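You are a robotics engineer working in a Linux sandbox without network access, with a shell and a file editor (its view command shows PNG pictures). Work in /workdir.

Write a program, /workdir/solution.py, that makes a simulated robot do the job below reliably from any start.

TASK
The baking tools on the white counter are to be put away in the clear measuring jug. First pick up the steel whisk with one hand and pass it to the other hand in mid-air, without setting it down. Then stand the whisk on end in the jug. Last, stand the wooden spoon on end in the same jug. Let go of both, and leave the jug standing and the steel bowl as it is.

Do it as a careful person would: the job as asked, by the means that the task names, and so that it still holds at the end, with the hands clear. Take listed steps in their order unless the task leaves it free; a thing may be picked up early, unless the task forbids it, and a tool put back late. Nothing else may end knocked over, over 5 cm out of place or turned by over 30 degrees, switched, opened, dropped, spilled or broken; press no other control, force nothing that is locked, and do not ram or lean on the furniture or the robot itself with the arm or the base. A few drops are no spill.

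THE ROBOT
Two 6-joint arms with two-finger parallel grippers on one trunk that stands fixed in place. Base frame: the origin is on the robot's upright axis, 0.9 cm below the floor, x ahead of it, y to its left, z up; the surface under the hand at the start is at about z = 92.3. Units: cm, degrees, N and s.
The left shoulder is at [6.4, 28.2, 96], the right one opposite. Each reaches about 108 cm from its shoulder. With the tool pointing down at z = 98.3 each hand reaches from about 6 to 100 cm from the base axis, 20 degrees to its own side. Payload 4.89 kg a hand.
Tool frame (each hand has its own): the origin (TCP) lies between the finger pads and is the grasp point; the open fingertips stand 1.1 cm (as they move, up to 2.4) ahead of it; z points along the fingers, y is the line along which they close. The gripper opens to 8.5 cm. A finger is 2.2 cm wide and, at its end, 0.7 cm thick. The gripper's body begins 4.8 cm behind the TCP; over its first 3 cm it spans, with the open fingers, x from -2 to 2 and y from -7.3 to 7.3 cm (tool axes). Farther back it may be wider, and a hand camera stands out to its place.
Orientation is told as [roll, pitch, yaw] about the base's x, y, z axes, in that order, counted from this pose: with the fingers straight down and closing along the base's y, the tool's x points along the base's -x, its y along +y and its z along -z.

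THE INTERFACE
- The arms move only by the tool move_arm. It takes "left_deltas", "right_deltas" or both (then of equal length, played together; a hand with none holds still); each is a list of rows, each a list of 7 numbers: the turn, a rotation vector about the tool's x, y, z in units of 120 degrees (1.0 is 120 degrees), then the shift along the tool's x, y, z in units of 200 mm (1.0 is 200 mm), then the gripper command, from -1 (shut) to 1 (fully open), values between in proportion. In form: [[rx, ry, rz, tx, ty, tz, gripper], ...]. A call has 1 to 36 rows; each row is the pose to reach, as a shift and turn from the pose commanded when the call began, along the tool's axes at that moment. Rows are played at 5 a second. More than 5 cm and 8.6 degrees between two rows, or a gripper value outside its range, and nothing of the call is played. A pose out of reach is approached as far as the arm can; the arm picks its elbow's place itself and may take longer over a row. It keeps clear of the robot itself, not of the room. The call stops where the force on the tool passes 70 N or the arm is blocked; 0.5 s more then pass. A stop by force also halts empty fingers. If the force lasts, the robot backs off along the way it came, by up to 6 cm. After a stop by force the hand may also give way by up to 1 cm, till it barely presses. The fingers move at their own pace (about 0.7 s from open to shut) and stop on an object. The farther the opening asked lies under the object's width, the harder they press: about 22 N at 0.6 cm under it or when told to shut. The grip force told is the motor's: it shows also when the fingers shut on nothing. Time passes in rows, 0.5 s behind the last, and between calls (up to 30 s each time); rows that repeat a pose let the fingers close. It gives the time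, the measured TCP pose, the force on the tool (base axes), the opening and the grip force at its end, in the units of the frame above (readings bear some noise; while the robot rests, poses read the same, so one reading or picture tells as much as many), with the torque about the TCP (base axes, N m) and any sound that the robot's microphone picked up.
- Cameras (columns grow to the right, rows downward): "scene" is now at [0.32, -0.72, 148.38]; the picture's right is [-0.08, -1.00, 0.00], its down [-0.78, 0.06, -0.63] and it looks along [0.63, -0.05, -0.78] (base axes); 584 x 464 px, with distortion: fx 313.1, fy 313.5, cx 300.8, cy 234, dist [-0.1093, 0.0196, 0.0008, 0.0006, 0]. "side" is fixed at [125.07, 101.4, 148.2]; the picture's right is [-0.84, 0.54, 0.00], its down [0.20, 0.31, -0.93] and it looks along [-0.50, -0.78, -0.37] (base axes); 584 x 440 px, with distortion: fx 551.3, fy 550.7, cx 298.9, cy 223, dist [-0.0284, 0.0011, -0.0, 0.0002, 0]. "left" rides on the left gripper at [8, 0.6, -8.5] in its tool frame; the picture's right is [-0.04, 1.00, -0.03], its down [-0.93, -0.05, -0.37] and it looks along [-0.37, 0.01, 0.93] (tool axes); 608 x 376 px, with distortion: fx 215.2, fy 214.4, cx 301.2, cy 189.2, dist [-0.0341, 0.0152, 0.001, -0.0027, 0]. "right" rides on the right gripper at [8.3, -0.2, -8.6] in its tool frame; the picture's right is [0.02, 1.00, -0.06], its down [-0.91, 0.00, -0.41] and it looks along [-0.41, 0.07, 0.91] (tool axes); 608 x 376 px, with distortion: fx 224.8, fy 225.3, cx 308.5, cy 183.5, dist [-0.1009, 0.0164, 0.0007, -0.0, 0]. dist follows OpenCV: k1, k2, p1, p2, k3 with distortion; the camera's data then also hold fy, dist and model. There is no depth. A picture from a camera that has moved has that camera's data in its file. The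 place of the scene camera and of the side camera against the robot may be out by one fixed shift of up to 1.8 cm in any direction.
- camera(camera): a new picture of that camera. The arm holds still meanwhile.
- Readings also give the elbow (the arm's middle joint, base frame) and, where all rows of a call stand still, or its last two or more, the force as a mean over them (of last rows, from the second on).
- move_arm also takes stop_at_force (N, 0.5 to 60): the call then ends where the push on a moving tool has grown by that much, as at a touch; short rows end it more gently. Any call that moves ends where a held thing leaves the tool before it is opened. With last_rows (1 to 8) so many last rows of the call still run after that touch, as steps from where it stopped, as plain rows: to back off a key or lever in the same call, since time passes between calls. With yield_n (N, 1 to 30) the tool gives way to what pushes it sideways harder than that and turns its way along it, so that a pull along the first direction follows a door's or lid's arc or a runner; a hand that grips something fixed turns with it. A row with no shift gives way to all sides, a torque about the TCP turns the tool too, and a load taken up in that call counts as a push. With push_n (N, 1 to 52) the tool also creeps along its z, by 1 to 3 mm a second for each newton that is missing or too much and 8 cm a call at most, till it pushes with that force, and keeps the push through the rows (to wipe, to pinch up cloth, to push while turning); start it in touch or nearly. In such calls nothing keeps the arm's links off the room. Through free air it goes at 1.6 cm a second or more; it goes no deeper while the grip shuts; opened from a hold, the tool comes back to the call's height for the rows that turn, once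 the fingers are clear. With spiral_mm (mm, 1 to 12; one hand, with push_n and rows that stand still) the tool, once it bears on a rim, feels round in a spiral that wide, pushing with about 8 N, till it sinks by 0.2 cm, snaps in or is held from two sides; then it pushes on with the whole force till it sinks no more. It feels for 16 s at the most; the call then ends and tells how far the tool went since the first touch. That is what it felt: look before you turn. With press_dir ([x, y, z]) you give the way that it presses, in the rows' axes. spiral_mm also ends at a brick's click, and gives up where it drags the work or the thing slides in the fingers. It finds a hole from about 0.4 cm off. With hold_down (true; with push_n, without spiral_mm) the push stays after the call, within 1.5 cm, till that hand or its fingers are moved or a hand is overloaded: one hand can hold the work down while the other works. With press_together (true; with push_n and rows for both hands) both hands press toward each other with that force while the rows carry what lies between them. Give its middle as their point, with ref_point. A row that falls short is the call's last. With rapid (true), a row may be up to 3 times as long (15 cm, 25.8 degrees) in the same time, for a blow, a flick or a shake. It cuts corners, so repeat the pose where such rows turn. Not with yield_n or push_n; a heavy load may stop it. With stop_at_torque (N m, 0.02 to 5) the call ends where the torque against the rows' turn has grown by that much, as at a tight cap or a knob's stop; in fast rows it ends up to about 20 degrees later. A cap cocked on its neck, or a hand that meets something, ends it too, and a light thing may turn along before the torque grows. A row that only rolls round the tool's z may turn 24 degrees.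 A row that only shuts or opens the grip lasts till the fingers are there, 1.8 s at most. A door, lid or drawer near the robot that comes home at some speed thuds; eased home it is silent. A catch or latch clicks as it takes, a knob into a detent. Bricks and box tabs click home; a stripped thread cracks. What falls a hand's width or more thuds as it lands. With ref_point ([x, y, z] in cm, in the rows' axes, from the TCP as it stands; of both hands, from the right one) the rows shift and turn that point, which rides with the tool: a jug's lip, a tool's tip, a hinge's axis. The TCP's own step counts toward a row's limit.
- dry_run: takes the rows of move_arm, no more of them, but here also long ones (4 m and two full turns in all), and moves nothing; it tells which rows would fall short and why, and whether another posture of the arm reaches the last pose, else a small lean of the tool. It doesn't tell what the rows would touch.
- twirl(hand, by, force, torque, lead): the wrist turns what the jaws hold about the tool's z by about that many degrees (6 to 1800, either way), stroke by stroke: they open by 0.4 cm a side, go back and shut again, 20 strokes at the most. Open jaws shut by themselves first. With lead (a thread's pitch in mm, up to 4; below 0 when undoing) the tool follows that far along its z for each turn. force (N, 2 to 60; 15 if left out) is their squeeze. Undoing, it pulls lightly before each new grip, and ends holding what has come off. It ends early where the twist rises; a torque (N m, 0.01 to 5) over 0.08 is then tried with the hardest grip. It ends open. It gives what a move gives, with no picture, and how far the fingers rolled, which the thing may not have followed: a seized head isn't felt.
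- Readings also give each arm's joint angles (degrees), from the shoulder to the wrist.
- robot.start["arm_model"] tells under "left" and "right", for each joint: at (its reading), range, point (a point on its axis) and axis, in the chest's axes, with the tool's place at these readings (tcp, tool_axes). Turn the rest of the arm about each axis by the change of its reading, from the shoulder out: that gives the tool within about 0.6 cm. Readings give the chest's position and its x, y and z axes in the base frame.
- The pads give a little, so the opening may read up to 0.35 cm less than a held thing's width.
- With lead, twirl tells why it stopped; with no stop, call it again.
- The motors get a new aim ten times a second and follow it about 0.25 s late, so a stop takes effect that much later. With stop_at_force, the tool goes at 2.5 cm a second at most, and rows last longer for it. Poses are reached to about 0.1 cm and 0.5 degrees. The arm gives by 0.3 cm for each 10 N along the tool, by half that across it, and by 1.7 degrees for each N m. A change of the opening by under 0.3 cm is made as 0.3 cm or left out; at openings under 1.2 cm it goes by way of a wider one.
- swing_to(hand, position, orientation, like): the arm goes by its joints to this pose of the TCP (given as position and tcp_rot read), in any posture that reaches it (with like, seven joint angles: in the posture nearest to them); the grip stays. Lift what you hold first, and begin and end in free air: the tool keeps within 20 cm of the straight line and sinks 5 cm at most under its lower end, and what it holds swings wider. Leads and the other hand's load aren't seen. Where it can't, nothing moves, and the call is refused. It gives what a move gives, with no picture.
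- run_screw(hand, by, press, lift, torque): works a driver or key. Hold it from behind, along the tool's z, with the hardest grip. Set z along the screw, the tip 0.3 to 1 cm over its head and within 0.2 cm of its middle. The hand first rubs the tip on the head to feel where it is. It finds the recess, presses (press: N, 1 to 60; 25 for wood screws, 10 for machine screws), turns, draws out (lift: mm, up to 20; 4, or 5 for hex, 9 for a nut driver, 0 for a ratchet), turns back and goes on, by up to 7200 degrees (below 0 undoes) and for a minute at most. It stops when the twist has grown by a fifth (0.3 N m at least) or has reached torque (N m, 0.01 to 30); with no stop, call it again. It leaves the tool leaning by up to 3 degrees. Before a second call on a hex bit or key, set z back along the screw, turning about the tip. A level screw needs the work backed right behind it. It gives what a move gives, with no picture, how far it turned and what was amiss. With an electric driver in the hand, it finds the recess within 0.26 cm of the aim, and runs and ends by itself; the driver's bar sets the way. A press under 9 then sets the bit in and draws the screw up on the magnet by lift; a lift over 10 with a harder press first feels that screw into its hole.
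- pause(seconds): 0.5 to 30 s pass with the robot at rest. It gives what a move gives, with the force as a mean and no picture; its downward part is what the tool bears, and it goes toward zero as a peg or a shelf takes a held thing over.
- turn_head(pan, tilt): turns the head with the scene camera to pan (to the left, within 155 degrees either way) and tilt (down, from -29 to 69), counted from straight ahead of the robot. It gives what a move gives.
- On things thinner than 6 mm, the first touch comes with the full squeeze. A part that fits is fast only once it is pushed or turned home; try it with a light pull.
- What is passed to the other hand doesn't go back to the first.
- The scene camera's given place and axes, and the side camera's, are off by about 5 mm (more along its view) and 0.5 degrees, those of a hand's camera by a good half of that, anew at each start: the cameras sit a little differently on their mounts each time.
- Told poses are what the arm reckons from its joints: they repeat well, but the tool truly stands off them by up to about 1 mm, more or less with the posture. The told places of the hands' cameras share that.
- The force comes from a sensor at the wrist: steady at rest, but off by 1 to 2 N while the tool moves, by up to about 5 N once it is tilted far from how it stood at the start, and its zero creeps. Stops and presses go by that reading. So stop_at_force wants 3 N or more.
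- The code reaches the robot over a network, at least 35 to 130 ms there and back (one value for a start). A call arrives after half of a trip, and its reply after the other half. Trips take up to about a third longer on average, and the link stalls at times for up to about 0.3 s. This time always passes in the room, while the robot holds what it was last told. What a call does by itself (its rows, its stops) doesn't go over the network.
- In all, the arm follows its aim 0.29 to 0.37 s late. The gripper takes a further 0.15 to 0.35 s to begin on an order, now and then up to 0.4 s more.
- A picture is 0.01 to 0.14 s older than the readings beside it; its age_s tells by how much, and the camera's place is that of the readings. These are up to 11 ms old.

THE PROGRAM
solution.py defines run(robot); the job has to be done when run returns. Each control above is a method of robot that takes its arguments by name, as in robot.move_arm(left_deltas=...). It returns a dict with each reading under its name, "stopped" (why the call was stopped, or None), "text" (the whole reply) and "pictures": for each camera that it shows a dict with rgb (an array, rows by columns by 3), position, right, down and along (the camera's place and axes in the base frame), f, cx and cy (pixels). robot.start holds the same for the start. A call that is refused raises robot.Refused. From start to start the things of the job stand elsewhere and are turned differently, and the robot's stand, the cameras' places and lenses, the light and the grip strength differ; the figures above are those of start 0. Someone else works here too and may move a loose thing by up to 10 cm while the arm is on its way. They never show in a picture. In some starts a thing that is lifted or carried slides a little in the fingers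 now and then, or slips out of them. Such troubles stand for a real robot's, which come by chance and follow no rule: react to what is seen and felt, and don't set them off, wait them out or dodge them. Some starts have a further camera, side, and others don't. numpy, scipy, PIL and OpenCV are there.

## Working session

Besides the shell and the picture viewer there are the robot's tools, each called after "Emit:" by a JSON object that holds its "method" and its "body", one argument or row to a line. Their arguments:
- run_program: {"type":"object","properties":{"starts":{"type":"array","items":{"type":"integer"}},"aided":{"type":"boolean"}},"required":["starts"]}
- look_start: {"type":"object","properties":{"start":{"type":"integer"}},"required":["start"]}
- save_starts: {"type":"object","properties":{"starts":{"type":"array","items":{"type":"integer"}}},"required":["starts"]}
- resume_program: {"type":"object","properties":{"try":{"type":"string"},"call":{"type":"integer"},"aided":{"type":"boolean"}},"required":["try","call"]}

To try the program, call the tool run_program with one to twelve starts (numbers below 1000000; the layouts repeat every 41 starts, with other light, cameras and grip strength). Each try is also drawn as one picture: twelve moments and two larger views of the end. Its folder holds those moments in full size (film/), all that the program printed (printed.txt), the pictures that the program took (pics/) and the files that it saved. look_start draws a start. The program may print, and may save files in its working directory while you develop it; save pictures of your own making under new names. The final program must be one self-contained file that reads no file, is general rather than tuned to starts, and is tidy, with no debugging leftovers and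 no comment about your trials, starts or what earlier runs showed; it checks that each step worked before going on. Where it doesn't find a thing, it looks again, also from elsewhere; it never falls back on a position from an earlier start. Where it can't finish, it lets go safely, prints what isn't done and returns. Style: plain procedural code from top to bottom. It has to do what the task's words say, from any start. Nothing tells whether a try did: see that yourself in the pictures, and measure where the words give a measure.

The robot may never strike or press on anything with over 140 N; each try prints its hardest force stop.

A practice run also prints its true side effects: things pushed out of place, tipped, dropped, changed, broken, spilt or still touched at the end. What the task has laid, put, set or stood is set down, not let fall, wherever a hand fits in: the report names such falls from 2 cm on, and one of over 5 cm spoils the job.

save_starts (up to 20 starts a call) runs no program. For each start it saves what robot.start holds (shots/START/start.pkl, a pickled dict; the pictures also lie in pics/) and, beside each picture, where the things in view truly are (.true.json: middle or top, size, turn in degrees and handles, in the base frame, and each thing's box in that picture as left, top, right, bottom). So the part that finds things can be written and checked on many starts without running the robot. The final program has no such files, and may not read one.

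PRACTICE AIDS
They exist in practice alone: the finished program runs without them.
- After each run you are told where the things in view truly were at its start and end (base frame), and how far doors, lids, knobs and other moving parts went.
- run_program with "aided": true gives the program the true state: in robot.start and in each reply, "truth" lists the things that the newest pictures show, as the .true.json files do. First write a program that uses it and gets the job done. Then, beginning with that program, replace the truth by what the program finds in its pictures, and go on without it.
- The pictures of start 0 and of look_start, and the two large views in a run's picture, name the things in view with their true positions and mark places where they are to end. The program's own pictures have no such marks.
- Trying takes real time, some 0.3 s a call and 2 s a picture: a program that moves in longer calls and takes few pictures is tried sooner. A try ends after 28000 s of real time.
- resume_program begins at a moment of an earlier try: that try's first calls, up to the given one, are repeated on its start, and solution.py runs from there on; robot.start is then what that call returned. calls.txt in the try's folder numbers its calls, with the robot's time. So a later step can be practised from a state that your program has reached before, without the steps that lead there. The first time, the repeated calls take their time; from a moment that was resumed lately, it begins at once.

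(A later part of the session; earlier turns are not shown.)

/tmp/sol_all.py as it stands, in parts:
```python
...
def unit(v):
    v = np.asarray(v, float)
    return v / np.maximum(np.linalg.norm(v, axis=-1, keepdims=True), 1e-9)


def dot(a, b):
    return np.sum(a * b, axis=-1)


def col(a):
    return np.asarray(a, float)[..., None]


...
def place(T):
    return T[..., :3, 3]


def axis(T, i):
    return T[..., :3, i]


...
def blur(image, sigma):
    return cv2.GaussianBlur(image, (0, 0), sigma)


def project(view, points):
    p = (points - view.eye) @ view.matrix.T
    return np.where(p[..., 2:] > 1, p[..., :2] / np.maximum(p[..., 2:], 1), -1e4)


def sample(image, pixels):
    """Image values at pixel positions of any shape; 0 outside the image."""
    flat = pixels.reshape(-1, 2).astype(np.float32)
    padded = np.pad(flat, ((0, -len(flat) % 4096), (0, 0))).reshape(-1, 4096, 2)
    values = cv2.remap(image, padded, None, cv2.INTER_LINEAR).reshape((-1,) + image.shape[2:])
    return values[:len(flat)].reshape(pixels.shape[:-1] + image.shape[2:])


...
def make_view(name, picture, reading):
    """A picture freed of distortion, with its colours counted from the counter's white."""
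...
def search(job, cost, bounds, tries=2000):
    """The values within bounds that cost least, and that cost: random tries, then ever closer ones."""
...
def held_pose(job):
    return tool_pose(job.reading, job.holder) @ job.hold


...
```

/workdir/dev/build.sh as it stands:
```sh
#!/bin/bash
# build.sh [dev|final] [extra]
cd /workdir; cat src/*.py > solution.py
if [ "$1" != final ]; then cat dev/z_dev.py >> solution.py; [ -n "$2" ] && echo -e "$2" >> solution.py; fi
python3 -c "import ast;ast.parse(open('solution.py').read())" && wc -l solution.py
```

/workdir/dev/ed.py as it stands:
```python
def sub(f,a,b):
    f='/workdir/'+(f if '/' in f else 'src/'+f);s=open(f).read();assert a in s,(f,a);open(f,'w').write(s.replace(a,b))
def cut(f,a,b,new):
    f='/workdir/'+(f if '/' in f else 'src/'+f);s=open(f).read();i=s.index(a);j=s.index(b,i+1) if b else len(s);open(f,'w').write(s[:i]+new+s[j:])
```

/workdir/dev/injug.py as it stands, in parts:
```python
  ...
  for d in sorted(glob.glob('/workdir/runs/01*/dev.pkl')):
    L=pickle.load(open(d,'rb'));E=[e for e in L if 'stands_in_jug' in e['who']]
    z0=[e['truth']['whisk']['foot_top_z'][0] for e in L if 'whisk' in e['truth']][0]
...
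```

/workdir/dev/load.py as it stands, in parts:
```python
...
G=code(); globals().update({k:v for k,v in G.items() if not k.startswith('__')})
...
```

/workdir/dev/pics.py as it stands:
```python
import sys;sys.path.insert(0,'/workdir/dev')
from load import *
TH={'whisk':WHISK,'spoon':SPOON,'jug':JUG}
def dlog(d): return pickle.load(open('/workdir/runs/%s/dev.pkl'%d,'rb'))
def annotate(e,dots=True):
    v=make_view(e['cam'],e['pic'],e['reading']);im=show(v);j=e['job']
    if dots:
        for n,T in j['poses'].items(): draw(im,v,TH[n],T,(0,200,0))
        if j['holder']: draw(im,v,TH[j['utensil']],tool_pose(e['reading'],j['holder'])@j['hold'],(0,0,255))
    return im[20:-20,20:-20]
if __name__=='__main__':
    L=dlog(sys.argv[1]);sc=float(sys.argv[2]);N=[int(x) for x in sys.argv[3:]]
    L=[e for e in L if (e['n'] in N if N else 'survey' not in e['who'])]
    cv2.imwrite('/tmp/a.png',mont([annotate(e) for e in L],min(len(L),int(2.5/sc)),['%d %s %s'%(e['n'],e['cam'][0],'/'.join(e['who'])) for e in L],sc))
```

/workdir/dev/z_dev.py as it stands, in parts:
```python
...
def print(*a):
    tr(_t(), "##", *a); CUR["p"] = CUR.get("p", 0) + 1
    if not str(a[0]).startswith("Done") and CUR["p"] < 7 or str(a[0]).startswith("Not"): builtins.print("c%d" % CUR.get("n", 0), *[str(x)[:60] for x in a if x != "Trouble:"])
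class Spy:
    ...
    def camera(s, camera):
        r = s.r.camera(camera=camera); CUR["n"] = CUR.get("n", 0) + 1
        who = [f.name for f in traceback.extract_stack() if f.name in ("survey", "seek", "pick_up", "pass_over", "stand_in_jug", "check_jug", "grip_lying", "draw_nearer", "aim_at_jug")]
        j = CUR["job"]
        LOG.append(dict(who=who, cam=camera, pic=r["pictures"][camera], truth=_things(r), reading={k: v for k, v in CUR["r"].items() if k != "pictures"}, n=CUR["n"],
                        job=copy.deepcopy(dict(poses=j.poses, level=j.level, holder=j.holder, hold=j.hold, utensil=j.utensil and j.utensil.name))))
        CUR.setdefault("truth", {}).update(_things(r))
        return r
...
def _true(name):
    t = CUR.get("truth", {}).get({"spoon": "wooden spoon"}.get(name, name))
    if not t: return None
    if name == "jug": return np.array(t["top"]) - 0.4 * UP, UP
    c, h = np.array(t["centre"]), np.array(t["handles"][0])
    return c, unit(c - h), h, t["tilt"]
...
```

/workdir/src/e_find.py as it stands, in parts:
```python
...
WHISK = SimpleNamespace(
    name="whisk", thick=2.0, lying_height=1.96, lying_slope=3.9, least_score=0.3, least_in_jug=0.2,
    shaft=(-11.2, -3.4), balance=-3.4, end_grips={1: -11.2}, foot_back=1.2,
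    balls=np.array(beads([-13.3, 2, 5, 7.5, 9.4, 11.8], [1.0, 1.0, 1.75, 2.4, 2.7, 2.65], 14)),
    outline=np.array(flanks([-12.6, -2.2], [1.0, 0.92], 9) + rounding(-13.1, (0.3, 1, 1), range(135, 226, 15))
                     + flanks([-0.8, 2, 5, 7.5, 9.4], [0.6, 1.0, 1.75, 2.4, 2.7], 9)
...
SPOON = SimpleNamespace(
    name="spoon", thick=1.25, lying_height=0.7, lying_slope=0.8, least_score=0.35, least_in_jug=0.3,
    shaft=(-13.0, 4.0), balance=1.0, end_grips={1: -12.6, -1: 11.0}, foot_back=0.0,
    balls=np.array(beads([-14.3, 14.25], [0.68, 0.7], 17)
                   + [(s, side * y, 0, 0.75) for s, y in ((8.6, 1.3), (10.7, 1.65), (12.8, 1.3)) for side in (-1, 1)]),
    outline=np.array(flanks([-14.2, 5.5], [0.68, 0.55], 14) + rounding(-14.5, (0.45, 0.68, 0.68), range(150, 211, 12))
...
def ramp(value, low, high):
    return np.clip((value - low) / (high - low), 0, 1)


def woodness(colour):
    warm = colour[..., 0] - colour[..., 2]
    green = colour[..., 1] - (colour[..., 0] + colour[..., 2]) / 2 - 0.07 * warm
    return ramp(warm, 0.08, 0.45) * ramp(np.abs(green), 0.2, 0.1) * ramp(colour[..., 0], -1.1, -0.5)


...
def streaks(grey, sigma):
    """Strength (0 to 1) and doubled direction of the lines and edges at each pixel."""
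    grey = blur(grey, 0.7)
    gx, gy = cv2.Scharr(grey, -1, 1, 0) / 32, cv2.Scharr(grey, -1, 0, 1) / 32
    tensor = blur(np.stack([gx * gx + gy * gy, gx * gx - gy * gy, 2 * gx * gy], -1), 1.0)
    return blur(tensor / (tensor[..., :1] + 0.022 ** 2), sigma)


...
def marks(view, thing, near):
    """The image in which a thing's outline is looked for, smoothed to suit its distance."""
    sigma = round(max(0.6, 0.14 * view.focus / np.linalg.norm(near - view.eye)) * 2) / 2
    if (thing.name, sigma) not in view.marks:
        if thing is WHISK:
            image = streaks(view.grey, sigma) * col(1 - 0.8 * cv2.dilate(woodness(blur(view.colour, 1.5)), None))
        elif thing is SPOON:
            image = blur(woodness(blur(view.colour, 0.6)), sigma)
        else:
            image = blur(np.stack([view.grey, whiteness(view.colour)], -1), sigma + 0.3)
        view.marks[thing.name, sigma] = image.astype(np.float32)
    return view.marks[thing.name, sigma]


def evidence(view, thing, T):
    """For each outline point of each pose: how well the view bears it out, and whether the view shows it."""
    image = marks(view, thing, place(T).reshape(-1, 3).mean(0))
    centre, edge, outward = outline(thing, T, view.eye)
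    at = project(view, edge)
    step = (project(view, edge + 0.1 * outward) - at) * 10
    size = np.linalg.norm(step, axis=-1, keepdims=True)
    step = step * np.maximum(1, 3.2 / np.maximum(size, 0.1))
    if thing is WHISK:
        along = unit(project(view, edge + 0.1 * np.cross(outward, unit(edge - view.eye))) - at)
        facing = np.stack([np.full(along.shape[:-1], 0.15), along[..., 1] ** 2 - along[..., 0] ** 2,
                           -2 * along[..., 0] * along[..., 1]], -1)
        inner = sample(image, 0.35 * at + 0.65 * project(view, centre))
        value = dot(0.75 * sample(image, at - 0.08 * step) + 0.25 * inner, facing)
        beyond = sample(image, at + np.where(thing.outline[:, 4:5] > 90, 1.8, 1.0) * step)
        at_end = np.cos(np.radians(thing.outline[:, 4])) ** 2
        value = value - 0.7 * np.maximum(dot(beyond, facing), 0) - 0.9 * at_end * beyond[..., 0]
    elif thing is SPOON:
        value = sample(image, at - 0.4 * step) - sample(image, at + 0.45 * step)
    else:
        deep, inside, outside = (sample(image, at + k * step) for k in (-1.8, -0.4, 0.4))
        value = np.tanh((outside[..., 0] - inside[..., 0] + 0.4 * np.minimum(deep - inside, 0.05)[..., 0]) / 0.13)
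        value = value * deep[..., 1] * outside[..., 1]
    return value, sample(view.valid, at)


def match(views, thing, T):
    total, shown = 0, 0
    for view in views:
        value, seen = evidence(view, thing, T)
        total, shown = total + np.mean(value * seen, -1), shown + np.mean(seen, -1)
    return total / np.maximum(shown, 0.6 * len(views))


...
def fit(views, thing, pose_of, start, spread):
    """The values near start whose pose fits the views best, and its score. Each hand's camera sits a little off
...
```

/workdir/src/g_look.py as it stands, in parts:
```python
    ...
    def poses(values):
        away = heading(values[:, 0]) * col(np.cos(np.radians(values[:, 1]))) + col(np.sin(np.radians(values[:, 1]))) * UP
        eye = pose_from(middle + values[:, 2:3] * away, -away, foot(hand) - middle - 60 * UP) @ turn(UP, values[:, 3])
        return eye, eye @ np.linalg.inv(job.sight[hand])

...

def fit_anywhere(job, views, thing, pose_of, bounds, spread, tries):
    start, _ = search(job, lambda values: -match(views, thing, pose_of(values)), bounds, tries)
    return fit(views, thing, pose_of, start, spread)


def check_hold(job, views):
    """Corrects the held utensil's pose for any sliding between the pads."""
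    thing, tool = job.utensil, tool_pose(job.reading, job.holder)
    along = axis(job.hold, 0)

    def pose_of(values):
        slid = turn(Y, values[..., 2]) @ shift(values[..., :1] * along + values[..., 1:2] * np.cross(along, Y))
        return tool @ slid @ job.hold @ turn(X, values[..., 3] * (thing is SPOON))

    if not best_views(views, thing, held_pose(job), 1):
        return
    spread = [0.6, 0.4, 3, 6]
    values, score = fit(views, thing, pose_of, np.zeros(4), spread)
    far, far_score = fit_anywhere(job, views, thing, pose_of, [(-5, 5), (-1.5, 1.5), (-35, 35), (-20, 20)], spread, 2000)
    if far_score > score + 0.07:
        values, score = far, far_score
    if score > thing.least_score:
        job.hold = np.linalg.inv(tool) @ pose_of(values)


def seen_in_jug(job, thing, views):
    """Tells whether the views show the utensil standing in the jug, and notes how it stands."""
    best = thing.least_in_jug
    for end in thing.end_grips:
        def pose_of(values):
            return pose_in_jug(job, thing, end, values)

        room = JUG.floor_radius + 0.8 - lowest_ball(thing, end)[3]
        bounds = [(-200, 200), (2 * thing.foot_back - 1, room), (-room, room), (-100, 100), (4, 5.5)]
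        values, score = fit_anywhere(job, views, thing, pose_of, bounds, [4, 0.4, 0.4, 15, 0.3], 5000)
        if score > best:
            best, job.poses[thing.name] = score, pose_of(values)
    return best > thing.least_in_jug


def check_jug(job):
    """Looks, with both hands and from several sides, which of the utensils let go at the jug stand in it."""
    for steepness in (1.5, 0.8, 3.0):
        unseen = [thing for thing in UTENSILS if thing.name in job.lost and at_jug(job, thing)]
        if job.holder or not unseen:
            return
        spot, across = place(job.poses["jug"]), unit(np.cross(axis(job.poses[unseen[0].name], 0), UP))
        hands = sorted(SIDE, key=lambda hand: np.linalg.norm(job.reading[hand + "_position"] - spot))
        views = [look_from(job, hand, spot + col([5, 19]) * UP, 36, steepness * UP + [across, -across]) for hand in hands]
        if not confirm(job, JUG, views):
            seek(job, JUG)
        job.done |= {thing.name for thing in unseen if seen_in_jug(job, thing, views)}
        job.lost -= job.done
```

View /tmp/a.png

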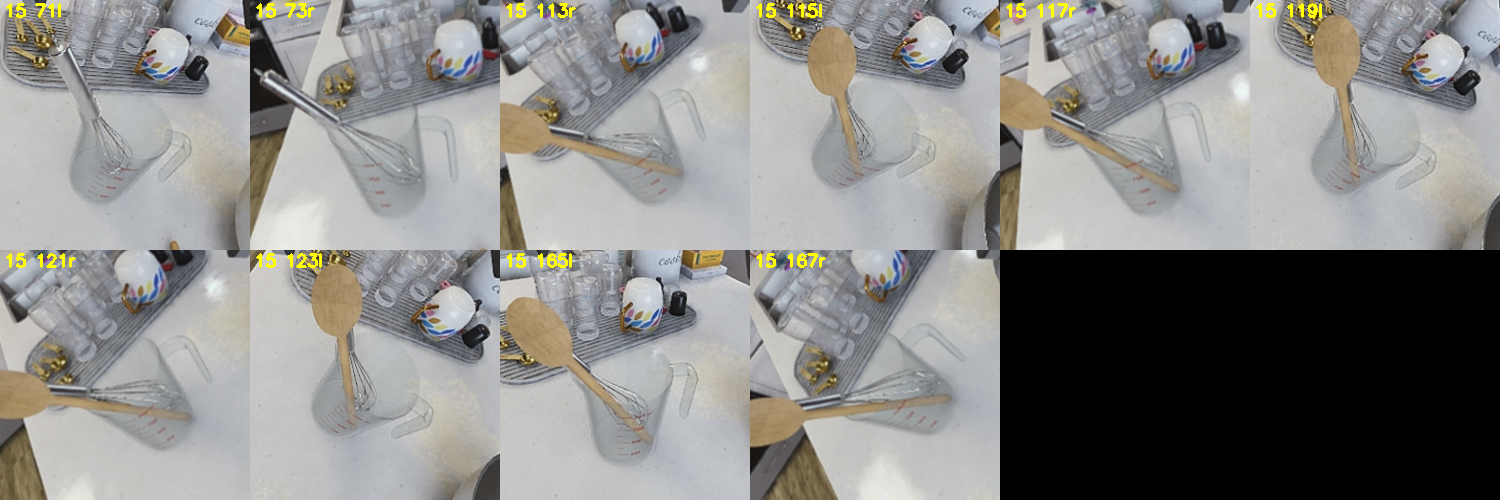

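```bash
cd /workdir && cat > dev/injug2.py <<'E'
import sys;sys.path.insert(0,'/workdir/dev')
from pics import *
from multiprocessing import Pool
cv2.setNumThreads(1)
def mv(e): return make_view(e['cam'],e['pic'],e['reading'])
S=[];f0=G['fit_anywhere']
def fa(*a): r=f0(*a);S.append(r[1]);return r
G['fit_anywhere']=fa
def tryfit(E,th,poses):
    job=SimpleNamespace(poses=dict(poses),random=np.random.default_rng(0));S.clear();seen_in_jug(job,th,[mv(e) for e in E]);T=job.poses[th.name];n='whisk' if th is WHISK else 'wooden spoon'
    h=E[-1]['truth'].get(n,E[0]['truth'].get(n,{})).get('handles',[[0,0,0]])[0]
    return max(S),np.linalg.norm(place(T)-(8 if th is WHISK else 6)*axis(T,0)-h)
def one(d):
    L=pickle.load(open(d,'rb'));E=[e for e in L if {'stands_in_jug','check_jug'}&set(e['who']) and 'seek' not in e['who']];A=[e for e in L if 'aim_at_jug' in e['who']];out=[];nm=d[15:-8].replace('_start','/')
    if not E: return out
    for i in range(0,len(E)-1,2): out.append(('check'+E[i]['job']['utensil'],nm,*tryfit(E[i:i+2],WHISK,E[i]['job']['poses'])))
    B=[e for e in A if e['job']['utensil']=='spoon'][:2]
    if B: out.append(('aim',nm,*tryfit(B,WHISK,B[0]['job']['poses'])))
    out.append(('empty',nm,*tryfit(A[:2],WHISK,E[0]['job']['poses'])))
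    out.append(('empty2',nm,*tryfit(L[14:16],WHISK,E[0]['job']['poses'])))
    if E[-1]['job']['utensil']=='spoon':
        out.append(('spoon',nm,*tryfit(E[-2:],SPOON,E[-1]['job']['poses'])));out.append(('emptyspoon',nm,*tryfit(E[:2],SPOON,E[-1]['job']['poses'])))
    return out
if __name__=='__main__':
    with Pool(2) as p: R=sum(p.map(one,sorted(glob.glob('/workdir/runs/%s*/dev.pkl'%sys.argv[1])),1),[])
    for k in sorted({r[0] for r in R}):
        Q=[r for r in R if r[0]==k];s=np.sort([r[2] for r in Q]);print(k,len(Q),s[:4],np.median(s).round(2),s[-3:],'' if 'empty' in k else [(r[1],round(r[2],2),round(float(r[3]),1)) for r in Q if r[3]>2])
E
OMP_NUM_THREADS=1 python3 dev/injug2.py 01; PYTHONPATH=dev python3 - <<'E'
from ed import *
sub('e_find.py','''            image = streaks(view.grey, sigma) * col(1 - 0.8 * cv2.dilate(woodness(blur(view.colour, 1.5)), None))''',
'''            image = np.dstack([streaks(view.grey, sigma), cv2.dilate(woodness(blur(view.colour, 1.5)), None)])''')
sub('e_find.py','''    at = project(view, edge)
''','''    at = project(view, edge)
    seen = sample(view.valid, at)
''')
sub('e_find.py','''                           -2 * along[..., 0] * along[..., 1]], -1)''','''                           -2 * along[..., 0] * along[..., 1], 0 * seen], -1)''')
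sub('e_find.py','''        value = dot(0.75 * sample(image, at - 0.08 * step) + 0.25 * inner, facing)
''','''        lines = 0.75 * sample(image, at - 0.08 * step) + 0.25 * inner
''')
sub('e_find.py','''        value = value - 0.7 * np.maximum(dot(beyond, facing), 0) - 0.9 * at_end * beyond[..., 0]
''','''        value = dot(lines, facing) - 0.7 * np.maximum(dot(beyond, facing), 0) - 0.9 * at_end * beyond[..., 0]
        seen = seen * (1 - 0.9 * lines[..., 3])
''')
sub('e_find.py','''    return value, sample(view.valid, at)''','''    return value, seen''')
cut('g_look.py','def fit_anywhere','def check_hold','''def fit_anywhere(job, views, thing, pose_of, bounds, spread, tries, last):
    """Like fit, but from anywhere within bounds; where in doubt, near the last known pose."""
    def cost(values):
        T = pose_of(values)
        return 0.07 * ramp(np.linalg.norm(place(T - last), axis=-1), 1.5, 5) - match(views, thing, T)

    return fit(views, thing, pose_of, search(job, cost, bounds, tries)[0], spread)


''')
sub('g_look.py','''    spread = [0.6, 0.4, 3, 6]
''','''    bounds, spread = [(-5, 5), (-1.5, 1.5), (-35, 35), (-20, 20)], [0.6, 0.4, 3, 6]
''')
sub('g_look.py','''[(-5, 5), (-1.5, 1.5), (-35, 35), (-20, 20)], spread, 2000)''','''bounds, spread, 2000, held_pose(job))''')
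sub('g_look.py','''bounds, [4, 0.4, 0.4, 15, 0.3], 5000)''','''bounds, [4, 0.4, 0.4, 15, 0.3], 5000, last)''')
sub('g_look.py','''    best = thing.least_in_jug
''','''    best, last = thing.least_in_jug, job.poses[thing.name]
''')
E
echo; OMP_NUM_THREADS=1 python3 dev/injug2.py 01
```

```text
aim 28 [0.16 0.17 0.19 0.24] 0.34 [0.48 0.52 0.52] [('10/3', 0.35, 5.2), ('11/21', 0.35, 8.5), ('11/30', 0.42, 2.5), ('12/103', 0.24, 9.3), ('12/21', 0.4, 5.0)]
checkspoon 30 [0.18 0.19 0.2  0.24] 0.33 [0.45 0.46 0.47] [('12/14', 0.31, 2.0), ('12/15', 0.18, 2.0), ('12/15', 0.19, 2.0), ('12/15', 0.2, 2.0)]
checkwhisk 31 [0.16 0.24 0.29 0.29] 0.38 [0.48 0.52 0.57] [('11/21', 0.34, 2.5)]
empty 30 [0.03 0.03 0.05 0.06] 0.1 [0.16 0.2  0.22] 
empty2 30 [-0.    0.02  0.03  0.03] 0.07 [0.12 0.13 0.14] 
emptyspoon 27 [0.05 0.05 0.05 0.05] 0.07 [0.09 0.09 0.12] 
spoon 27 [0.38 0.38 0.42 0.47] 0.62 [0.73 0.74 0.75] [('12/84', 0.38, 3.8)]

aim 28 [0.17 0.17 0.23 0.25] 0.3 [0.48 0.51 0.52] [('11/21', 0.3, 2.7), ('11/30', 0.42, 2.5), ('12/103', 0.25, 2.0), ('12/21', 0.41, 4.6)]
checkspoon 30 [0.23 0.26 0.3  0.3 ] 0.35 [0.47 0.48 0.5 ] [('12/15', 0.31, 2.7), ('12/15', 0.34, 2.7), ('12/15', 0.37, 2.5)]
checkwhisk 31 [0.15 0.28 0.3  0.3 ] 0.39 [0.49 0.53 0.56] [('11/21', 0.34, 2.4)]
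empty 30 [-0.    0.    0.02  0.04] 0.08 [0.17 0.2  0.2 ] 
empty2 30 [-0.03 -0.02 -0.01  0.01] 0.06 [0.12 0.13 0.14] 
emptyspoon 27 [0.01 0.01 0.02 0.02] 0.05 [0.07 0.08 0.08] 
spoon 27 [0.38 0.39 0.42 0.47] 0.61 [0.73 0.74 0.75] [('12/84', 0.38, 3.8)]
```

```bash
cd /workdir && cat > dev/ends.py <<'E'
import sys;sys.path.insert(0,'/workdir/dev')
from pics import *
O=[]
for d in sorted(glob.glob('/workdir/runs/%s*/dev.pkl'%sys.argv[1])):
    L=pickle.load(open(d,'rb'));t={}
    for e in L: t.update(e['truth'])
    if not t: continue
    j=np.array(t['jug']['top']);s=t['wooden spoon'];c,h=np.array(s['centre']),np.array(s['handles'][0]);a=unit(c-h)
    if abs(a[2])<0.3: continue
    f=c-15*a*np.sign(a[2]);wh=np.array(t['whisk']['handles'][0])-j
    O.append('%s s%s%.0f° foot z%.1f off%.1f w z%.1f'%(d[15:-8].replace('_start','/'),'B' if a[2]<0 else 'H',np.degrees(np.arccos(abs(a[2]))),f[2]-j[2],np.linalg.norm((c-j)[:2]),wh[2]))
for i in range(0,len(O),3): print(' | '.join(O[i:i+3]))
E
python3 dev/ends.py 01; TH=whisk OMP_NUM_THREADS=1 timeout 560 python3 dev/evalfind.py > /tmp/ef.txt; grep -c ERR /tmp/ef.txt; grep -o "w\.[0-9]*" /tmp/ef.txt | sort | head -4 | xargs; grep -o "(\.[0-9]*" /tmp/ef.txt | sort | tail -10 | xargs
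```

```text
10/0 sH31° foot z0.1 off4.2 w z19.5 | 10/10 sH29° foot z0.1 off4.9 w z19.2 | 10/11 sH31° foot z-0.0 off4.3 w z19.4
10/18 sH29° foot z0.1 off4.7 w z19.3 | 10/3 sH26° foot z-0.0 off4.7 w z19.2 | 10/4 sH31° foot z0.2 off4.3 w z19.4
10/6 sH28° foot z0.1 off4.7 w z19.4 | 10/8 sH31° foot z-0.0 off4.2 w z19.5 | 10/9 sH28° foot z0.1 off4.8 w z19.2
11/1 sB20° foot z0.2 off5.0 w z19.4 | 11/2 sB31° foot z0.4 off4.4 w z19.4 | 11/21 sB27° foot z0.2 off4.7 w z19.2
11/30 sB29° foot z0.1 off4.7 w z19.3 | 11/31 sB29° foot z0.2 off4.7 w z19.3 | 11/33 sH31° foot z0.3 off4.7 w z19.3
11/37 sH28° foot z0.0 off4.4 w z19.3 | 11/40 sH27° foot z-0.0 off4.5 w z19.3 | 11/7 sH29° foot z0.0 off4.6 w z19.2
12/103 sB29° foot z0.2 off4.6 w z19.2 | 12/12 sB30° foot z0.2 off4.4 w z19.6 | 12/14 sH31° foot z0.1 off4.5 w z19.3
12/15 sH30° foot z0.1 off4.5 w z18.7 | 12/16 sB30° foot z0.3 off4.4 w z19.3 | 12/21 sB26° foot z0.2 off4.9 w z19.1
12/23 sH29° foot z-0.0 off4.4 w z19.4 | 12/35 sH29° foot z0.1 off4.7 w z19.2 | 12/64 sH28° foot z-0.0 off4.5 w z19.2
12/84 sH28° foot z-0.0 off5.7 w z19.3
0
w.37 w.37 w.38 w.39
(.27 (.28 (.29 (.29 (.30 (.30 (.32 (.32 (.32 (.35
```

```bash
cd /workdir && bash dev/build.sh dev; rm -rf runs/012*/pics
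```

```text
1491 solution.py
```

Emit:
{"method": "run_program", "body": {
  "starts": [140,142,143,145,147,148,149,150,151,152],
  "aided": true
}}

```text
start 140: the program ran to its end; ended at 205 s after 105 calls; force stops 0; side effects: none; picture: runs/013_start140/film.png
truly, at the start (base frame, cm): whisk middle [55.4, -0.5, 95.0], turned -145.0 degrees; jug top [92.6, 5.7, 92.8], turned 17.0 degrees; wooden spoon middle [73.4, -19.4, 93.1], turned 41.0 degrees; cereal box middle [78.2, -49.8, 106.9], turned 46.0 degrees; measuring jug middle [94.0, 6.1, 99.6], turned 17.0 degrees
truly, at the end (base frame, cm): whisk middle [90.7, 8.2, 105.5], turned -69.0 degrees; jug top [92.6, 5.6, 92.8], turned 17.0 degrees; wooden spoon middle [94.0, 1.5, 105.9], turned 80.0 degrees; cereal box middle [78.2, -49.8, 106.9], turned 46.0 degrees
truly, parts that move: top peninsula drawer slides from 0 (shut) to 380 (open) mm: 0 at the start, 0 to 0 on the way, 0 at the end

start 142: the program ran to its end; ended at 1104 s after 740 calls; force stops 0; side effects: jug tipped; jug was pushed out of place; picture: runs/013_start142/film.png
truly, at the start (base frame, cm): whisk middle [47.0, -15.5, 93.7], turned -170.0 degrees; jug top [92.6, 12.2, 91.5], turned -176.0 degrees; wooden spoon middle [87.9, -21.0, 91.9], turned -179.0 degrees; measuring jug middle [91.1, 12.1, 98.3], turned -176.0 degrees
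truly, at the end (base frame, cm): whisk middle [110.7, 15.0, 94.3], turned 179.0 degrees; jug top [96.4, 14.2, 96.1], turned 117.0 degrees; wooden spoon middle [88.3, -20.9, 91.9], turned -170.0 degrees
truly, parts that move: top peninsula drawer slides from 0 (shut) to 380 (open) mm: 0 at the start, 0 to 0 on the way, 0 at the end; middle peninsula drawer slides from 0 (shut) to 380 (open) mm: 27.5 at the start, 27.5 to 27.5 on the way, 27.5 at the end; dishwasher start button slides from 0 (shut) to 2 (open) mm: -0 at the start, -0 to -0 on the way, -0 at the end
c48 the whisk slipped out of the fingers
c77 the whisk slipped out of the fingers
c96 the whisk slipped out of the fingers
c115 the whisk slipped out of the fingers
c142 the whisk slipped out of the fingers
c186 the jug is not to be seen
c740 Not done: the whisk does not stand in the jug.
c740 Not done: the spoon does not stand in the jug.

start 143: the program ran to its end; ended at 245 s after 124 calls; force stops 0; side effects: none; picture: runs/013_start143/film.png
truly, at the start (base frame, cm): whisk middle [72.1, -4.1, 94.7], turned 51.0 degrees; jug top [94.0, 26.2, 92.5], turned -34.0 degrees; wooden spoon middle [90.4, -3.8, 92.9], turned -167.0 degrees; lid middle [61.9, -31.4, 102.0], turned 7.0 degrees; strawberry jam jar middle [61.9, -31.4, 97.2], turned 7.0 degrees
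truly, at the end (base frame, cm): whisk middle [89.5, 27.8, 104.8], turned -47.0 degrees; jug top [93.5, 25.8, 92.5], turned -40.0 degrees; wooden spoon middle [95.7, 22.3, 105.3], turned -83.0 degrees; lid middle [61.9, -31.4, 102.0], turned 7.0 degrees; strawberry jam jar middle [61.9, -31.4, 97.2], turned 7.0 degrees
truly, parts that move: top peninsula drawer slides from 0 (shut) to 380 (open) mm: 0 at the start, 0 to 0 on the way, 0 at the end; dishwasher start button slides from 0 (shut) to 2 (open) mm: -0 at the start, -0 to -0 on the way, -0 at the end; dishwasher program dial turns from 0 (shut) to 240 (open) degrees: 0 at the start, 0 to 0 on the way, 0 at the end; middle peninsula drawer slides from 0 (shut) to 380 (open) mm: 0 at the start, 0 to 0 on the way, 0 at the end
c39 the whisk is not where it was

start 145: the program ran to its end; ended at 232 s after 115 calls; force stops 0; side effects: none; picture: runs/013_start145/film.png
truly, at the start (base frame, cm): whisk middle [56.5, -3.0, 93.4], turned -151.0 degrees; jug top [88.4, 28.4, 91.2], turned 47.0 degrees; wooden spoon middle [88.2, -9.0, 91.5], turned 56.0 degrees; can of soup middle [72.3, -9.5, 96.3], turned -62.0 degrees; lid middle [85.5, 11.3, 101.1], turned -71.0 degrees; choc spread jar middle [85.5, 11.3, 96.3], turned -71.0 degrees; measuring jug middle [89.3, 29.4, 98.0], turned 47.0 degrees
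truly, at the end (base frame, cm): whisk middle [85.4, 30.3, 103.9], turned -52.0 degrees; jug top [88.1, 28.4, 91.2], turned 44.0 degrees; wooden spoon middle [92.3, 27.1, 104.0], turned -44.0 degrees; bag of flour middle [71.5, -41.5, 100.3], turned 90.0 degrees
truly, parts that move: top peninsula drawer slides from 0 (shut) to 380 (open) mm: 0 at the start, 0 to 0 on the way, 0 at the end; middle peninsula drawer slides from 0 (shut) to 380 (open) mm: 0 at the start, 0 to 0 on the way, 0 at the end

start 147: the program ran to its end; ended at 212 s after 105 calls; force stops 0; side effects: none; picture: runs/013_start147/film.png
truly, at the start (base frame, cm): whisk middle [44.5, -12.0, 95.0], turned 136.0 degrees; jug top [86.0, 26.2, 92.8], turned -115.0 degrees; wooden spoon middle [93.6, 7.7, 93.2], turned 30.0 degrees
truly, at the end (base frame, cm): whisk middle [82.8, 24.3, 105.1], turned 43.0 degrees; jug top [86.0, 26.2, 92.8], turned -115.0 degrees; wooden spoon middle [90.7, 28.0, 106.7], turned -130.0 degrees
truly, parts that move: top peninsula drawer slides from 0 (shut) to 380 (open) mm: 0 at the start, 0 to 0 on the way, 0 at the end

start 148: the program ran to its end; ended at 229 s after 114 calls; force stops 0; side effects: none; picture: runs/013_start148/film.png
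truly, at the start (base frame, cm): whisk middle [61.0, -27.0, 93.5], turned 145.0 degrees; jug top [88.1, 19.3, 91.2], turned -114.0 degrees; wooden spoon middle [71.3, 4.8, 91.6], turned 146.0 degrees; measuring jug middle [87.5, 17.9, 98.1], turned -114.0 degrees
truly, at the end (base frame, cm): whisk middle [88.6, 22.3, 103.8], turned -92.0 degrees; jug top [88.0, 19.3, 91.2], turned -114.0 degrees; wooden spoon middle [85.7, 15.3, 104.3], turned -87.0 degrees
truly, parts that move: top peninsula drawer slides from 0 (shut) to 380 (open) mm: 0 at the start, 0 to 0 on the way, 0 at the end; middle peninsula drawer slides from 0 (shut) to 380 (open) mm: 0 at the start, 0 to 0 on the way, 0 at the end

start 149: the program ran to its end; ended at 342 s after 171 calls; force stops 0; side effects: none; picture: runs/013_start149/film.png
truly, at the start (base frame, cm): whisk middle [59.6, -2.6, 93.9], turned 59.0 degrees; jug top [90.8, 19.4, 91.6], turned 121.0 degrees; wooden spoon middle [78.5, -16.9, 92.0], turned -141.0 degrees; measuring jug middle [90.0, 20.6, 98.5], turned 121.0 degrees
truly, at the end (base frame, cm): whisk middle [87.8, 17.0, 103.7], turned 37.0 degrees; jug top [90.8, 19.4, 91.6], turned 121.0 degrees; wooden spoon middle [90.3, 23.9, 104.8], turned 63.0 degrees
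truly, parts that move: top peninsula drawer slides from 0 (shut) to 380 (open) mm: 48.3 at the start, 48.3 to 48.3 on the way, 48.3 at the end; dishwasher start button slides from 0 (shut) to 2 (open) mm: -0 at the start, -0 to -0 on the way, -0 at the end; middle peninsula drawer slides from 0 (shut) to 380 (open) mm: 0 at the start, 0 to 0 on the way, 0 at the end
c47 the whisk slipped out of the fingers
c106 the spoon slipped out of the fingers
c124 the spoon slipped out of the fingers

start 150: the program ran to its end; ended at 234 s after 115 calls; force stops 0; side effects: none; picture: runs/013_start150/film.png
truly, at the start (base frame, cm): whisk middle [64.8, -9.9, 93.5], turned -41.0 degrees; jug top [77.2, 13.2, 91.3], turned -125.0 degrees; wooden spoon middle [83.5, -23.7, 91.7], turned 77.0 degrees; measuring jug middle [76.4, 12.0, 98.1], turned -125.0 degrees
truly, at the end (base frame, cm): whisk middle [75.8, 14.6, 103.9], turned -61.0 degrees; jug top [77.2, 12.1, 91.3], turned -132.0 degrees; wooden spoon middle [75.4, 7.6, 104.6], turned -74.0 degrees
truly, parts that move: top peninsula drawer slides from 0 (shut) to 380 (open) mm: 0 at the start, 0 to 0 on the way, 0 at the end

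start 151: the program ran to its end; ended at 352 s after 173 calls; force stops 0; side effects: none; picture: runs/013_start151/film.png
truly, at the start (base frame, cm): whisk middle [63.0, 1.0, 94.3], turned -129.0 degrees; jug top [88.7, 26.5, 92.0], turned 22.0 degrees; wooden spoon middle [74.8, -8.1, 92.4], turned -152.0 degrees; lid middle [71.2, -29.7, 103.7], turned 0.0 degrees
truly, at the end (base frame, cm): whisk middle [88.3, 29.5, 104.6], turned -77.0 degrees; jug top [88.7, 26.4, 92.0], turned 22.0 degrees; wooden spoon middle [84.8, 23.5, 105.0], turned -110.0 degrees; lid middle [71.2, -29.7, 103.7], turned 0.0 degrees; mayonnaise jar middle [71.2, -29.7, 97.9], turned 0.0 degrees
truly, parts that move: top peninsula drawer slides from 0 (shut) to 380 (open) mm: 65.2 at the start, 65.2 to 65.2 on the way, 65.2 at the end; middle peninsula drawer slides from 0 (shut) to 380 (open) mm: 0 at the start, 0 to 0 on the way, 0 at the end
c39 the whisk is not where it was
c57 the whisk slipped out of the fingers
c127 the spoon slipped out of the fingers

start 152: the program ran to its end; ended at 243 s after 123 calls; force stops 0; side effects: none; picture: runs/013_start152/film.png
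truly, at the start (base frame, cm): whisk middle [72.9, -41.6, 94.1], turned -66.0 degrees; jug top [87.6, 16.7, 91.9], turned 119.0 degrees; wooden spoon middle [89.1, -15.4, 92.3], turned -53.0 degrees; can of soup middle [75.2, -18.8, 97.0], turned -45.0 degrees
truly, at the end (base frame, cm): whisk middle [86.6, 19.5, 104.5], turned -62.0 degrees; jug top [87.6, 16.7, 91.9], turned 119.0 degrees; wooden spoon middle [86.3, 12.0, 105.6], turned 107.0 degrees
truly, parts that move: top peninsula drawer slides from 0 (shut) to 380 (open) mm: 0 at the start, 0 to 0 on the way, 0 at the end; middle peninsula drawer slides from 0 (shut) to 380 (open) mm: 0 at the start, 0 to 0 on the way, 0 at the end
c48 the whisk slipped out of the fingers
c85 the whisk slipped out of the fingers
```

```bash
cd /workdir && ls && wc -l src/*.py && cat dev/build.sh && ls runs | tail -15
```

```text
data
dev
pics
runs
shots
solution.py
src
start0
  123 src/a_kin.py
   43 src/b_body.py
   63 src/c_view.py
   79 src/d_map.py
  279 src/e_find.py
  201 src/f_room.py
  194 src/g_look.py
  195 src/h_plan.py
  202 src/i_act.py
   32 src/j_run.py
 1411 total
#!/bin/bash
# build.sh [dev|final] [extra]
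cd /workdir; cat src/*.py > solution.py
if [ "$1" != final ]; then cat dev/z_dev.py >> solution.py; [ -n "$2" ] && echo -e "$2" >> solution.py; fi
python3 -c "import ast;ast.parse(open('solution.py').read())" && wc -l solution.py
012_start21
012_start23
012_start35
012_start64
012_start84
013_start140
013_start142
013_start143
013_start145
013_start147
013_start148
013_start149
013_start150
013_start151
013_start152
```

```bash
cd /workdir && cat src/i_act.py src/j_run.py
```

```text
# ---------------------------------------------------------------- the steps of the job

def park(job, hand):
    q = np.array([-15 - 0.6 * SIDE[hand] * job.ahead, -8, 72, 64, 90, 0])
    if np.abs(q - joint_angles(job.reading, hand)).max() > 3:
        travel(job, hand, arm_at(hand, q)[0])


def rise(job):
    for hand in SIDE:
        T = tool_pose(job.reading, hand)
        glide(job, hand, raised(hand, T, max(ARM_FOOT[2] + 33 - place(T)[2], 1)), 4.0)


def stand_clear(job):
    for hand in SIDE:
        park(job, hand)


def back_off(job, hand, step=2.0):
    """Draws a hand straight back along its fingers, to where it has most room."""
    poses = tool_pose(job.reading, hand) @ shift(-col(np.arange(10)) * UP)
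    glide(job, hand, poses[strain(job, hand, poses, job.opening[hand], surroundings(job, hand)).argmin()], step)


def grip_lying(job, hand, picking):
    """Comes down on the lying utensil with an eye on it, feels for the counter beside it and grips it."""
    thing, wide = job.utensil, job.utensil.thick + 3
    moved = "the %s is not where it was" % thing.name
    park(job, OTHER[hand])
    job.opening[hand] = OPEN
    travel(job, hand, raised(hand, picking_pose(job, thing, picking), 12))
    job.lost.add(thing.name)
    require(confirm(job, thing, [look(job, hand)]), moved)
    job.opening[hand] = wide
    glide(job, hand, with_fingertips_at(picking_pose(job, thing, picking), wide, job.level + 6))
    require(confirm(job, thing, [look(job, hand)]), moved)
    grip = picking_pose(job, thing, picking)
    if not glide(job, hand, with_fingertips_at(grip, wide, job.level + 0.7), stop_at_force=5):
        glide(job, hand, with_fingertips_at(grip, wide, job.level - 2), 0.15, stop_at_force=4)
    surface = fingertip_height(tool_pose(job.reading, hand), wide)
    require(-1.8 < surface - job.level < 0.7 * thing.thick, "the fingers did not come down on the counter")
    glide(job, hand, with_fingertips_at(grip, wide, surface + 0.35))
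    set_grip(job, hand, thing.thick + 0.6)
    glide(job, hand, with_fingertips_at(grip, thing.thick, surface + 0.08))
    set_grip(job, hand, 0)
    require(abs(job.reading[hand + "_grip_width"] - thing.thick + 0.1) < 0.45, "the fingers missed the %s" % thing.name)
    job.level, T = surface, job.poses[thing.name]
    views = best_views([look(job, hand)], thing, T, 1)
    require(not views or confirm(job, thing, views), moved)
    job.lost.discard(thing.name)
    take_hold(job, hand, T)


def slide_nearer(job):
    """Slides the utensil to where the other hand can pick it up; it does not leave the counter."""
    job.lost.add(job.utensil.name)
    hand, picking, moved = plan_slide(job, job.utensil)
    grip_lying(job, hand, picking)
    grip = tool_pose(job.reading, hand)
    play(job, hand, paced(lambda t: moved(t) @ grip, 1.0), stop_at_force=8)
    let_go(job)


def pass_over(job):
    """Passes the held utensil to the other hand, in the air."""
    thing, giver, taker = job.utensil, job.holder, OTHER[job.holder]
    giving, taking = plan_meeting(job, job.plan)
    park(job, taker)
    travel(job, giver, giving)
    job.opening[taker] = thing.thick + 4
    for _ in range(3):
        ready = held_pose(job) @ taking @ shift(-9 * UP)
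        travel(job, taker, ready)
        check_hold(job, [look(job, hand) for hand in SIDE])
        goal = held_pose(job) @ taking
        if np.linalg.norm(place(goal @ shift(-9 * UP)) - place(ready)) < 4:
            break
    giver_balls = moved_balls(tool_pose(job.reading, giver), hand_balls(thing.thick))
    require(gaps_between(moved_balls(goal, hand_balls(thing.thick + 4)), giver_balls).min() > 0,
            "there is no room for the other hand on the %s" % thing.name)
    glide(job, taker, goal @ shift(-6 * UP))
    require(not glide(job, taker, goal, stop_at_force=6), "the other hand met something on its way")
    set_grip(job, taker, 0)
    require(has_grip(job, taker), "the other hand missed the %s" % thing.name)
    take_hold(job, taker, held_pose(job))
    set_grip(job, giver, thing.thick + 2.5)
    back_off(job, giver)
    if thing is WHISK:
        job.taker = taker


def aim_at_jug(job):
    """Brings the held utensil over the jug and looks at both. Gives the values for pose_in_jug and way_out."""
    thing, hand, end = job.utensil, job.holder, job.plan.end

    def cost(values):
        return standing_cost(job, hand, thing, end, job.hold, values)

    def over_jug(values):
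        T = pose_in_jug(job, thing, end, values)
        return shift(way_out(job, T, end, values[5])) @ T @ np.linalg.inv(job.hold)

    for _ in range(3):
        park(job, OTHER[hand])
        values, least = search(job, cost, STANDING_BOUNDS, 6000)
        require(least < RULED_OUT, "there is no way into the jug")
        travel(job, hand, over_jug(values))
        later = pose_in_jug(job, thing, end, values) @ np.linalg.inv(job.hold) @ shift(-col([0, 9]) * UP)
        lane = np.nan_to_num(arm_balls(hand, joints_for(hand, later), OPEN).reshape(-1, 4))
        targets = [place(job.poses["jug"]) + 5 * UP, place(held_pose(job)) - 3 * UP]
        across = unit(axis(later[0], 1) * [1, 1, 0])
        views = [look_from(job, OTHER[hand], targets, 38, UP + [across, -across], lane), look(job, hand)]
        check_hold(job, views)
        require(confirm(job, JUG, views), "the jug is not where it was")
        if "whisk" in job.done and looks_down_on(views, JUG, job.poses["jug"]):
            seen_in_jug(job, WHISK, views)
        off = np.linalg.norm(place(over_jug(values)) - job.reading[hand + "_position"])
        if off < 4 and cost(values[None])[0] < least + 4:
            glide(job, hand, over_jug(values))
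            return values
    raise RuntimeError("the %s does not come to rest over the jug" % thing.name)


def stand_in_jug(job):
    """Lowers the held utensil to the jug's floor, leans it to the rim and lets go."""
    thing, hand, end = job.utensil, job.holder, job.plan.end
    values = aim_at_jug(job)
    top, T = tool_pose(job.reading, hand), pose_in_jug(job, thing, end, values)
    bottom = T @ np.linalg.inv(job.hold)
    touched = (glide(job, hand, shift(0.1 * (place(top) - place(bottom))) @ bottom, stop_at_force=3.5)
               or glide(job, hand, shift(-3 * UP) @ bottom, 0.22, stop_at_force=3))
    short = job.reading[hand + "_position"][2] - place(bottom)[2]
    if not (touched and short < 2.5 and confirm(job, JUG, [look(job, OTHER[hand])])):
        glide(job, hand, top)
        raise RuntimeError("the %s did not come down on the jug's floor" % thing.name)
    values[4] = JUG.rim_radius - 1.1
    leaning = shift((short + 0.1) * UP) @ pose_in_jug(job, thing, end, values) @ np.linalg.inv(job.hold)
    if not np.isnan(joints_for(hand, leaning)).any():
        glide(job, hand, leaning, 0.5, stop_at_force=4)
    let_go(job)


def let_go(job):
    thing, hand = job.utensil, job.holder
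    leave_hold(job)
    set_grip(job, hand, job.reading[hand + "_grip_width"] + 0.8)
    set_grip(job, hand, thing.thick + 3)
    back_off(job, hand, 1.0)


def free_hands(job):
    """Opens any hand that holds nothing, and draws it back from whatever is close to it."""
    for hand in SIDE:
        if hand != job.holder:
            if job.opening[hand] == 0:
                set_grip(job, hand, min(job.reading[hand + "_grip_width"] + 3, OPEN))
            balls = moved_balls(tool_pose(job.reading, hand), hand_balls(job.opening[hand]))
            if gaps_around(job, balls, surroundings(job, hand)).min() < 2:
                back_off(job, hand)


def lay_down(job):
    """Lays the held utensil on a free part of the counter."""
    thing, hand = job.utensil, job.holder
    park(job, OTHER[hand])
    others = surroundings(job, hand)

    def tool_at(values, height):
        return resting(thing, values, job.level + height) @ turn(X, values[..., 3]) @ np.linalg.inv(job.hold)

    def cost(values):
        load = moved_balls(tool_at(values, 6) @ job.hold, thing.balls)
        return (strain(job, hand, tool_at(values, 6), thing.thick, others, load) + 3 * exposure(job, load)
                + strain(job, hand, tool_at(values, 1), thing.thick + 3, others, low=4))

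    values, least = search(job, cost, [(25, 105), (-60, 90), (-200, 200), (-200, 200)], 4000)
    require(least < RULED_OUT, "there is no room to lay the %s down" % thing.name)
    travel(job, hand, tool_at(values, 6))
    require(glide(job, hand, tool_at(values, -2), 0.4, stop_at_force=4), "the counter was not felt")
    let_go(job)


def put_away(job):
    """Takes the next utensil from where it now is, lying or held, into the jug."""
    if "jug" in job.lost:
        seek(job, JUG)
    if job.holder is None:
        job.utensil = SPOON if "whisk" in job.done else WHISK
        if job.utensil.name in job.lost:
            stand_clear(job)
            seek(job, job.utensil)
        job.plan = plan_for(job, job.utensil)
        if job.plan.cost >= RULED_OUT:
            return slide_nearer(job)
        grip_lying(job, job.plan.hand, job.plan.picking)
        glide(job, job.holder, raised(job.holder, tool_pose(job.reading, job.holder), 8))
    if job.plan.slant and job.holder == job.plan.hand:
        pass_over(job)
    stand_in_jug(job)


def attempt(job, step):
    try:
        step(job)
    except (RuntimeError, job.robot.Refused) as trouble:
        print("Trouble:", trouble)


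def run(robot):
    start = robot.start
    job = SimpleNamespace(
        robot=robot, reading=start, random=np.random.default_rng(0), opening={hand: OPEN for hand in SIDE},
        sight={hand: line_of_sight(start, hand) for hand in SIDE},
        ahead=(bearing(np.add(start["left_position"], start["right_position"])) + start["head pan, tilt"][0]) / 2,
        level=ARM_FOOT[2], room=np.full(MAP_SIZE, 50.0), top=None, inland=None,
        poses={}, lost={thing.name for thing in THINGS}, done=set(),
        utensil=None, plan=None, holder=None, hold=None, taker=None)
    attempt(job, rise)
    setbacks_with_hold = 0
    for _ in range(14):
        attempt(job, put_away if setbacks_with_hold < 3 else lay_down)
        setbacks_with_hold = setbacks_with_hold + 1 if job.holder else 0
        attempt(job, free_hands)
        attempt(job, check_jug)
        if len(job.done) == len(UTENSILS):
            break
    if job.holder:
        attempt(job, lay_down)
    attempt(job, stand_clear)
    for thing in UTENSILS:
        print(("Done: the %s stands" if thing.name in job.done else "Not done: the %s does not stand") % thing.name, "in the jug.")
```

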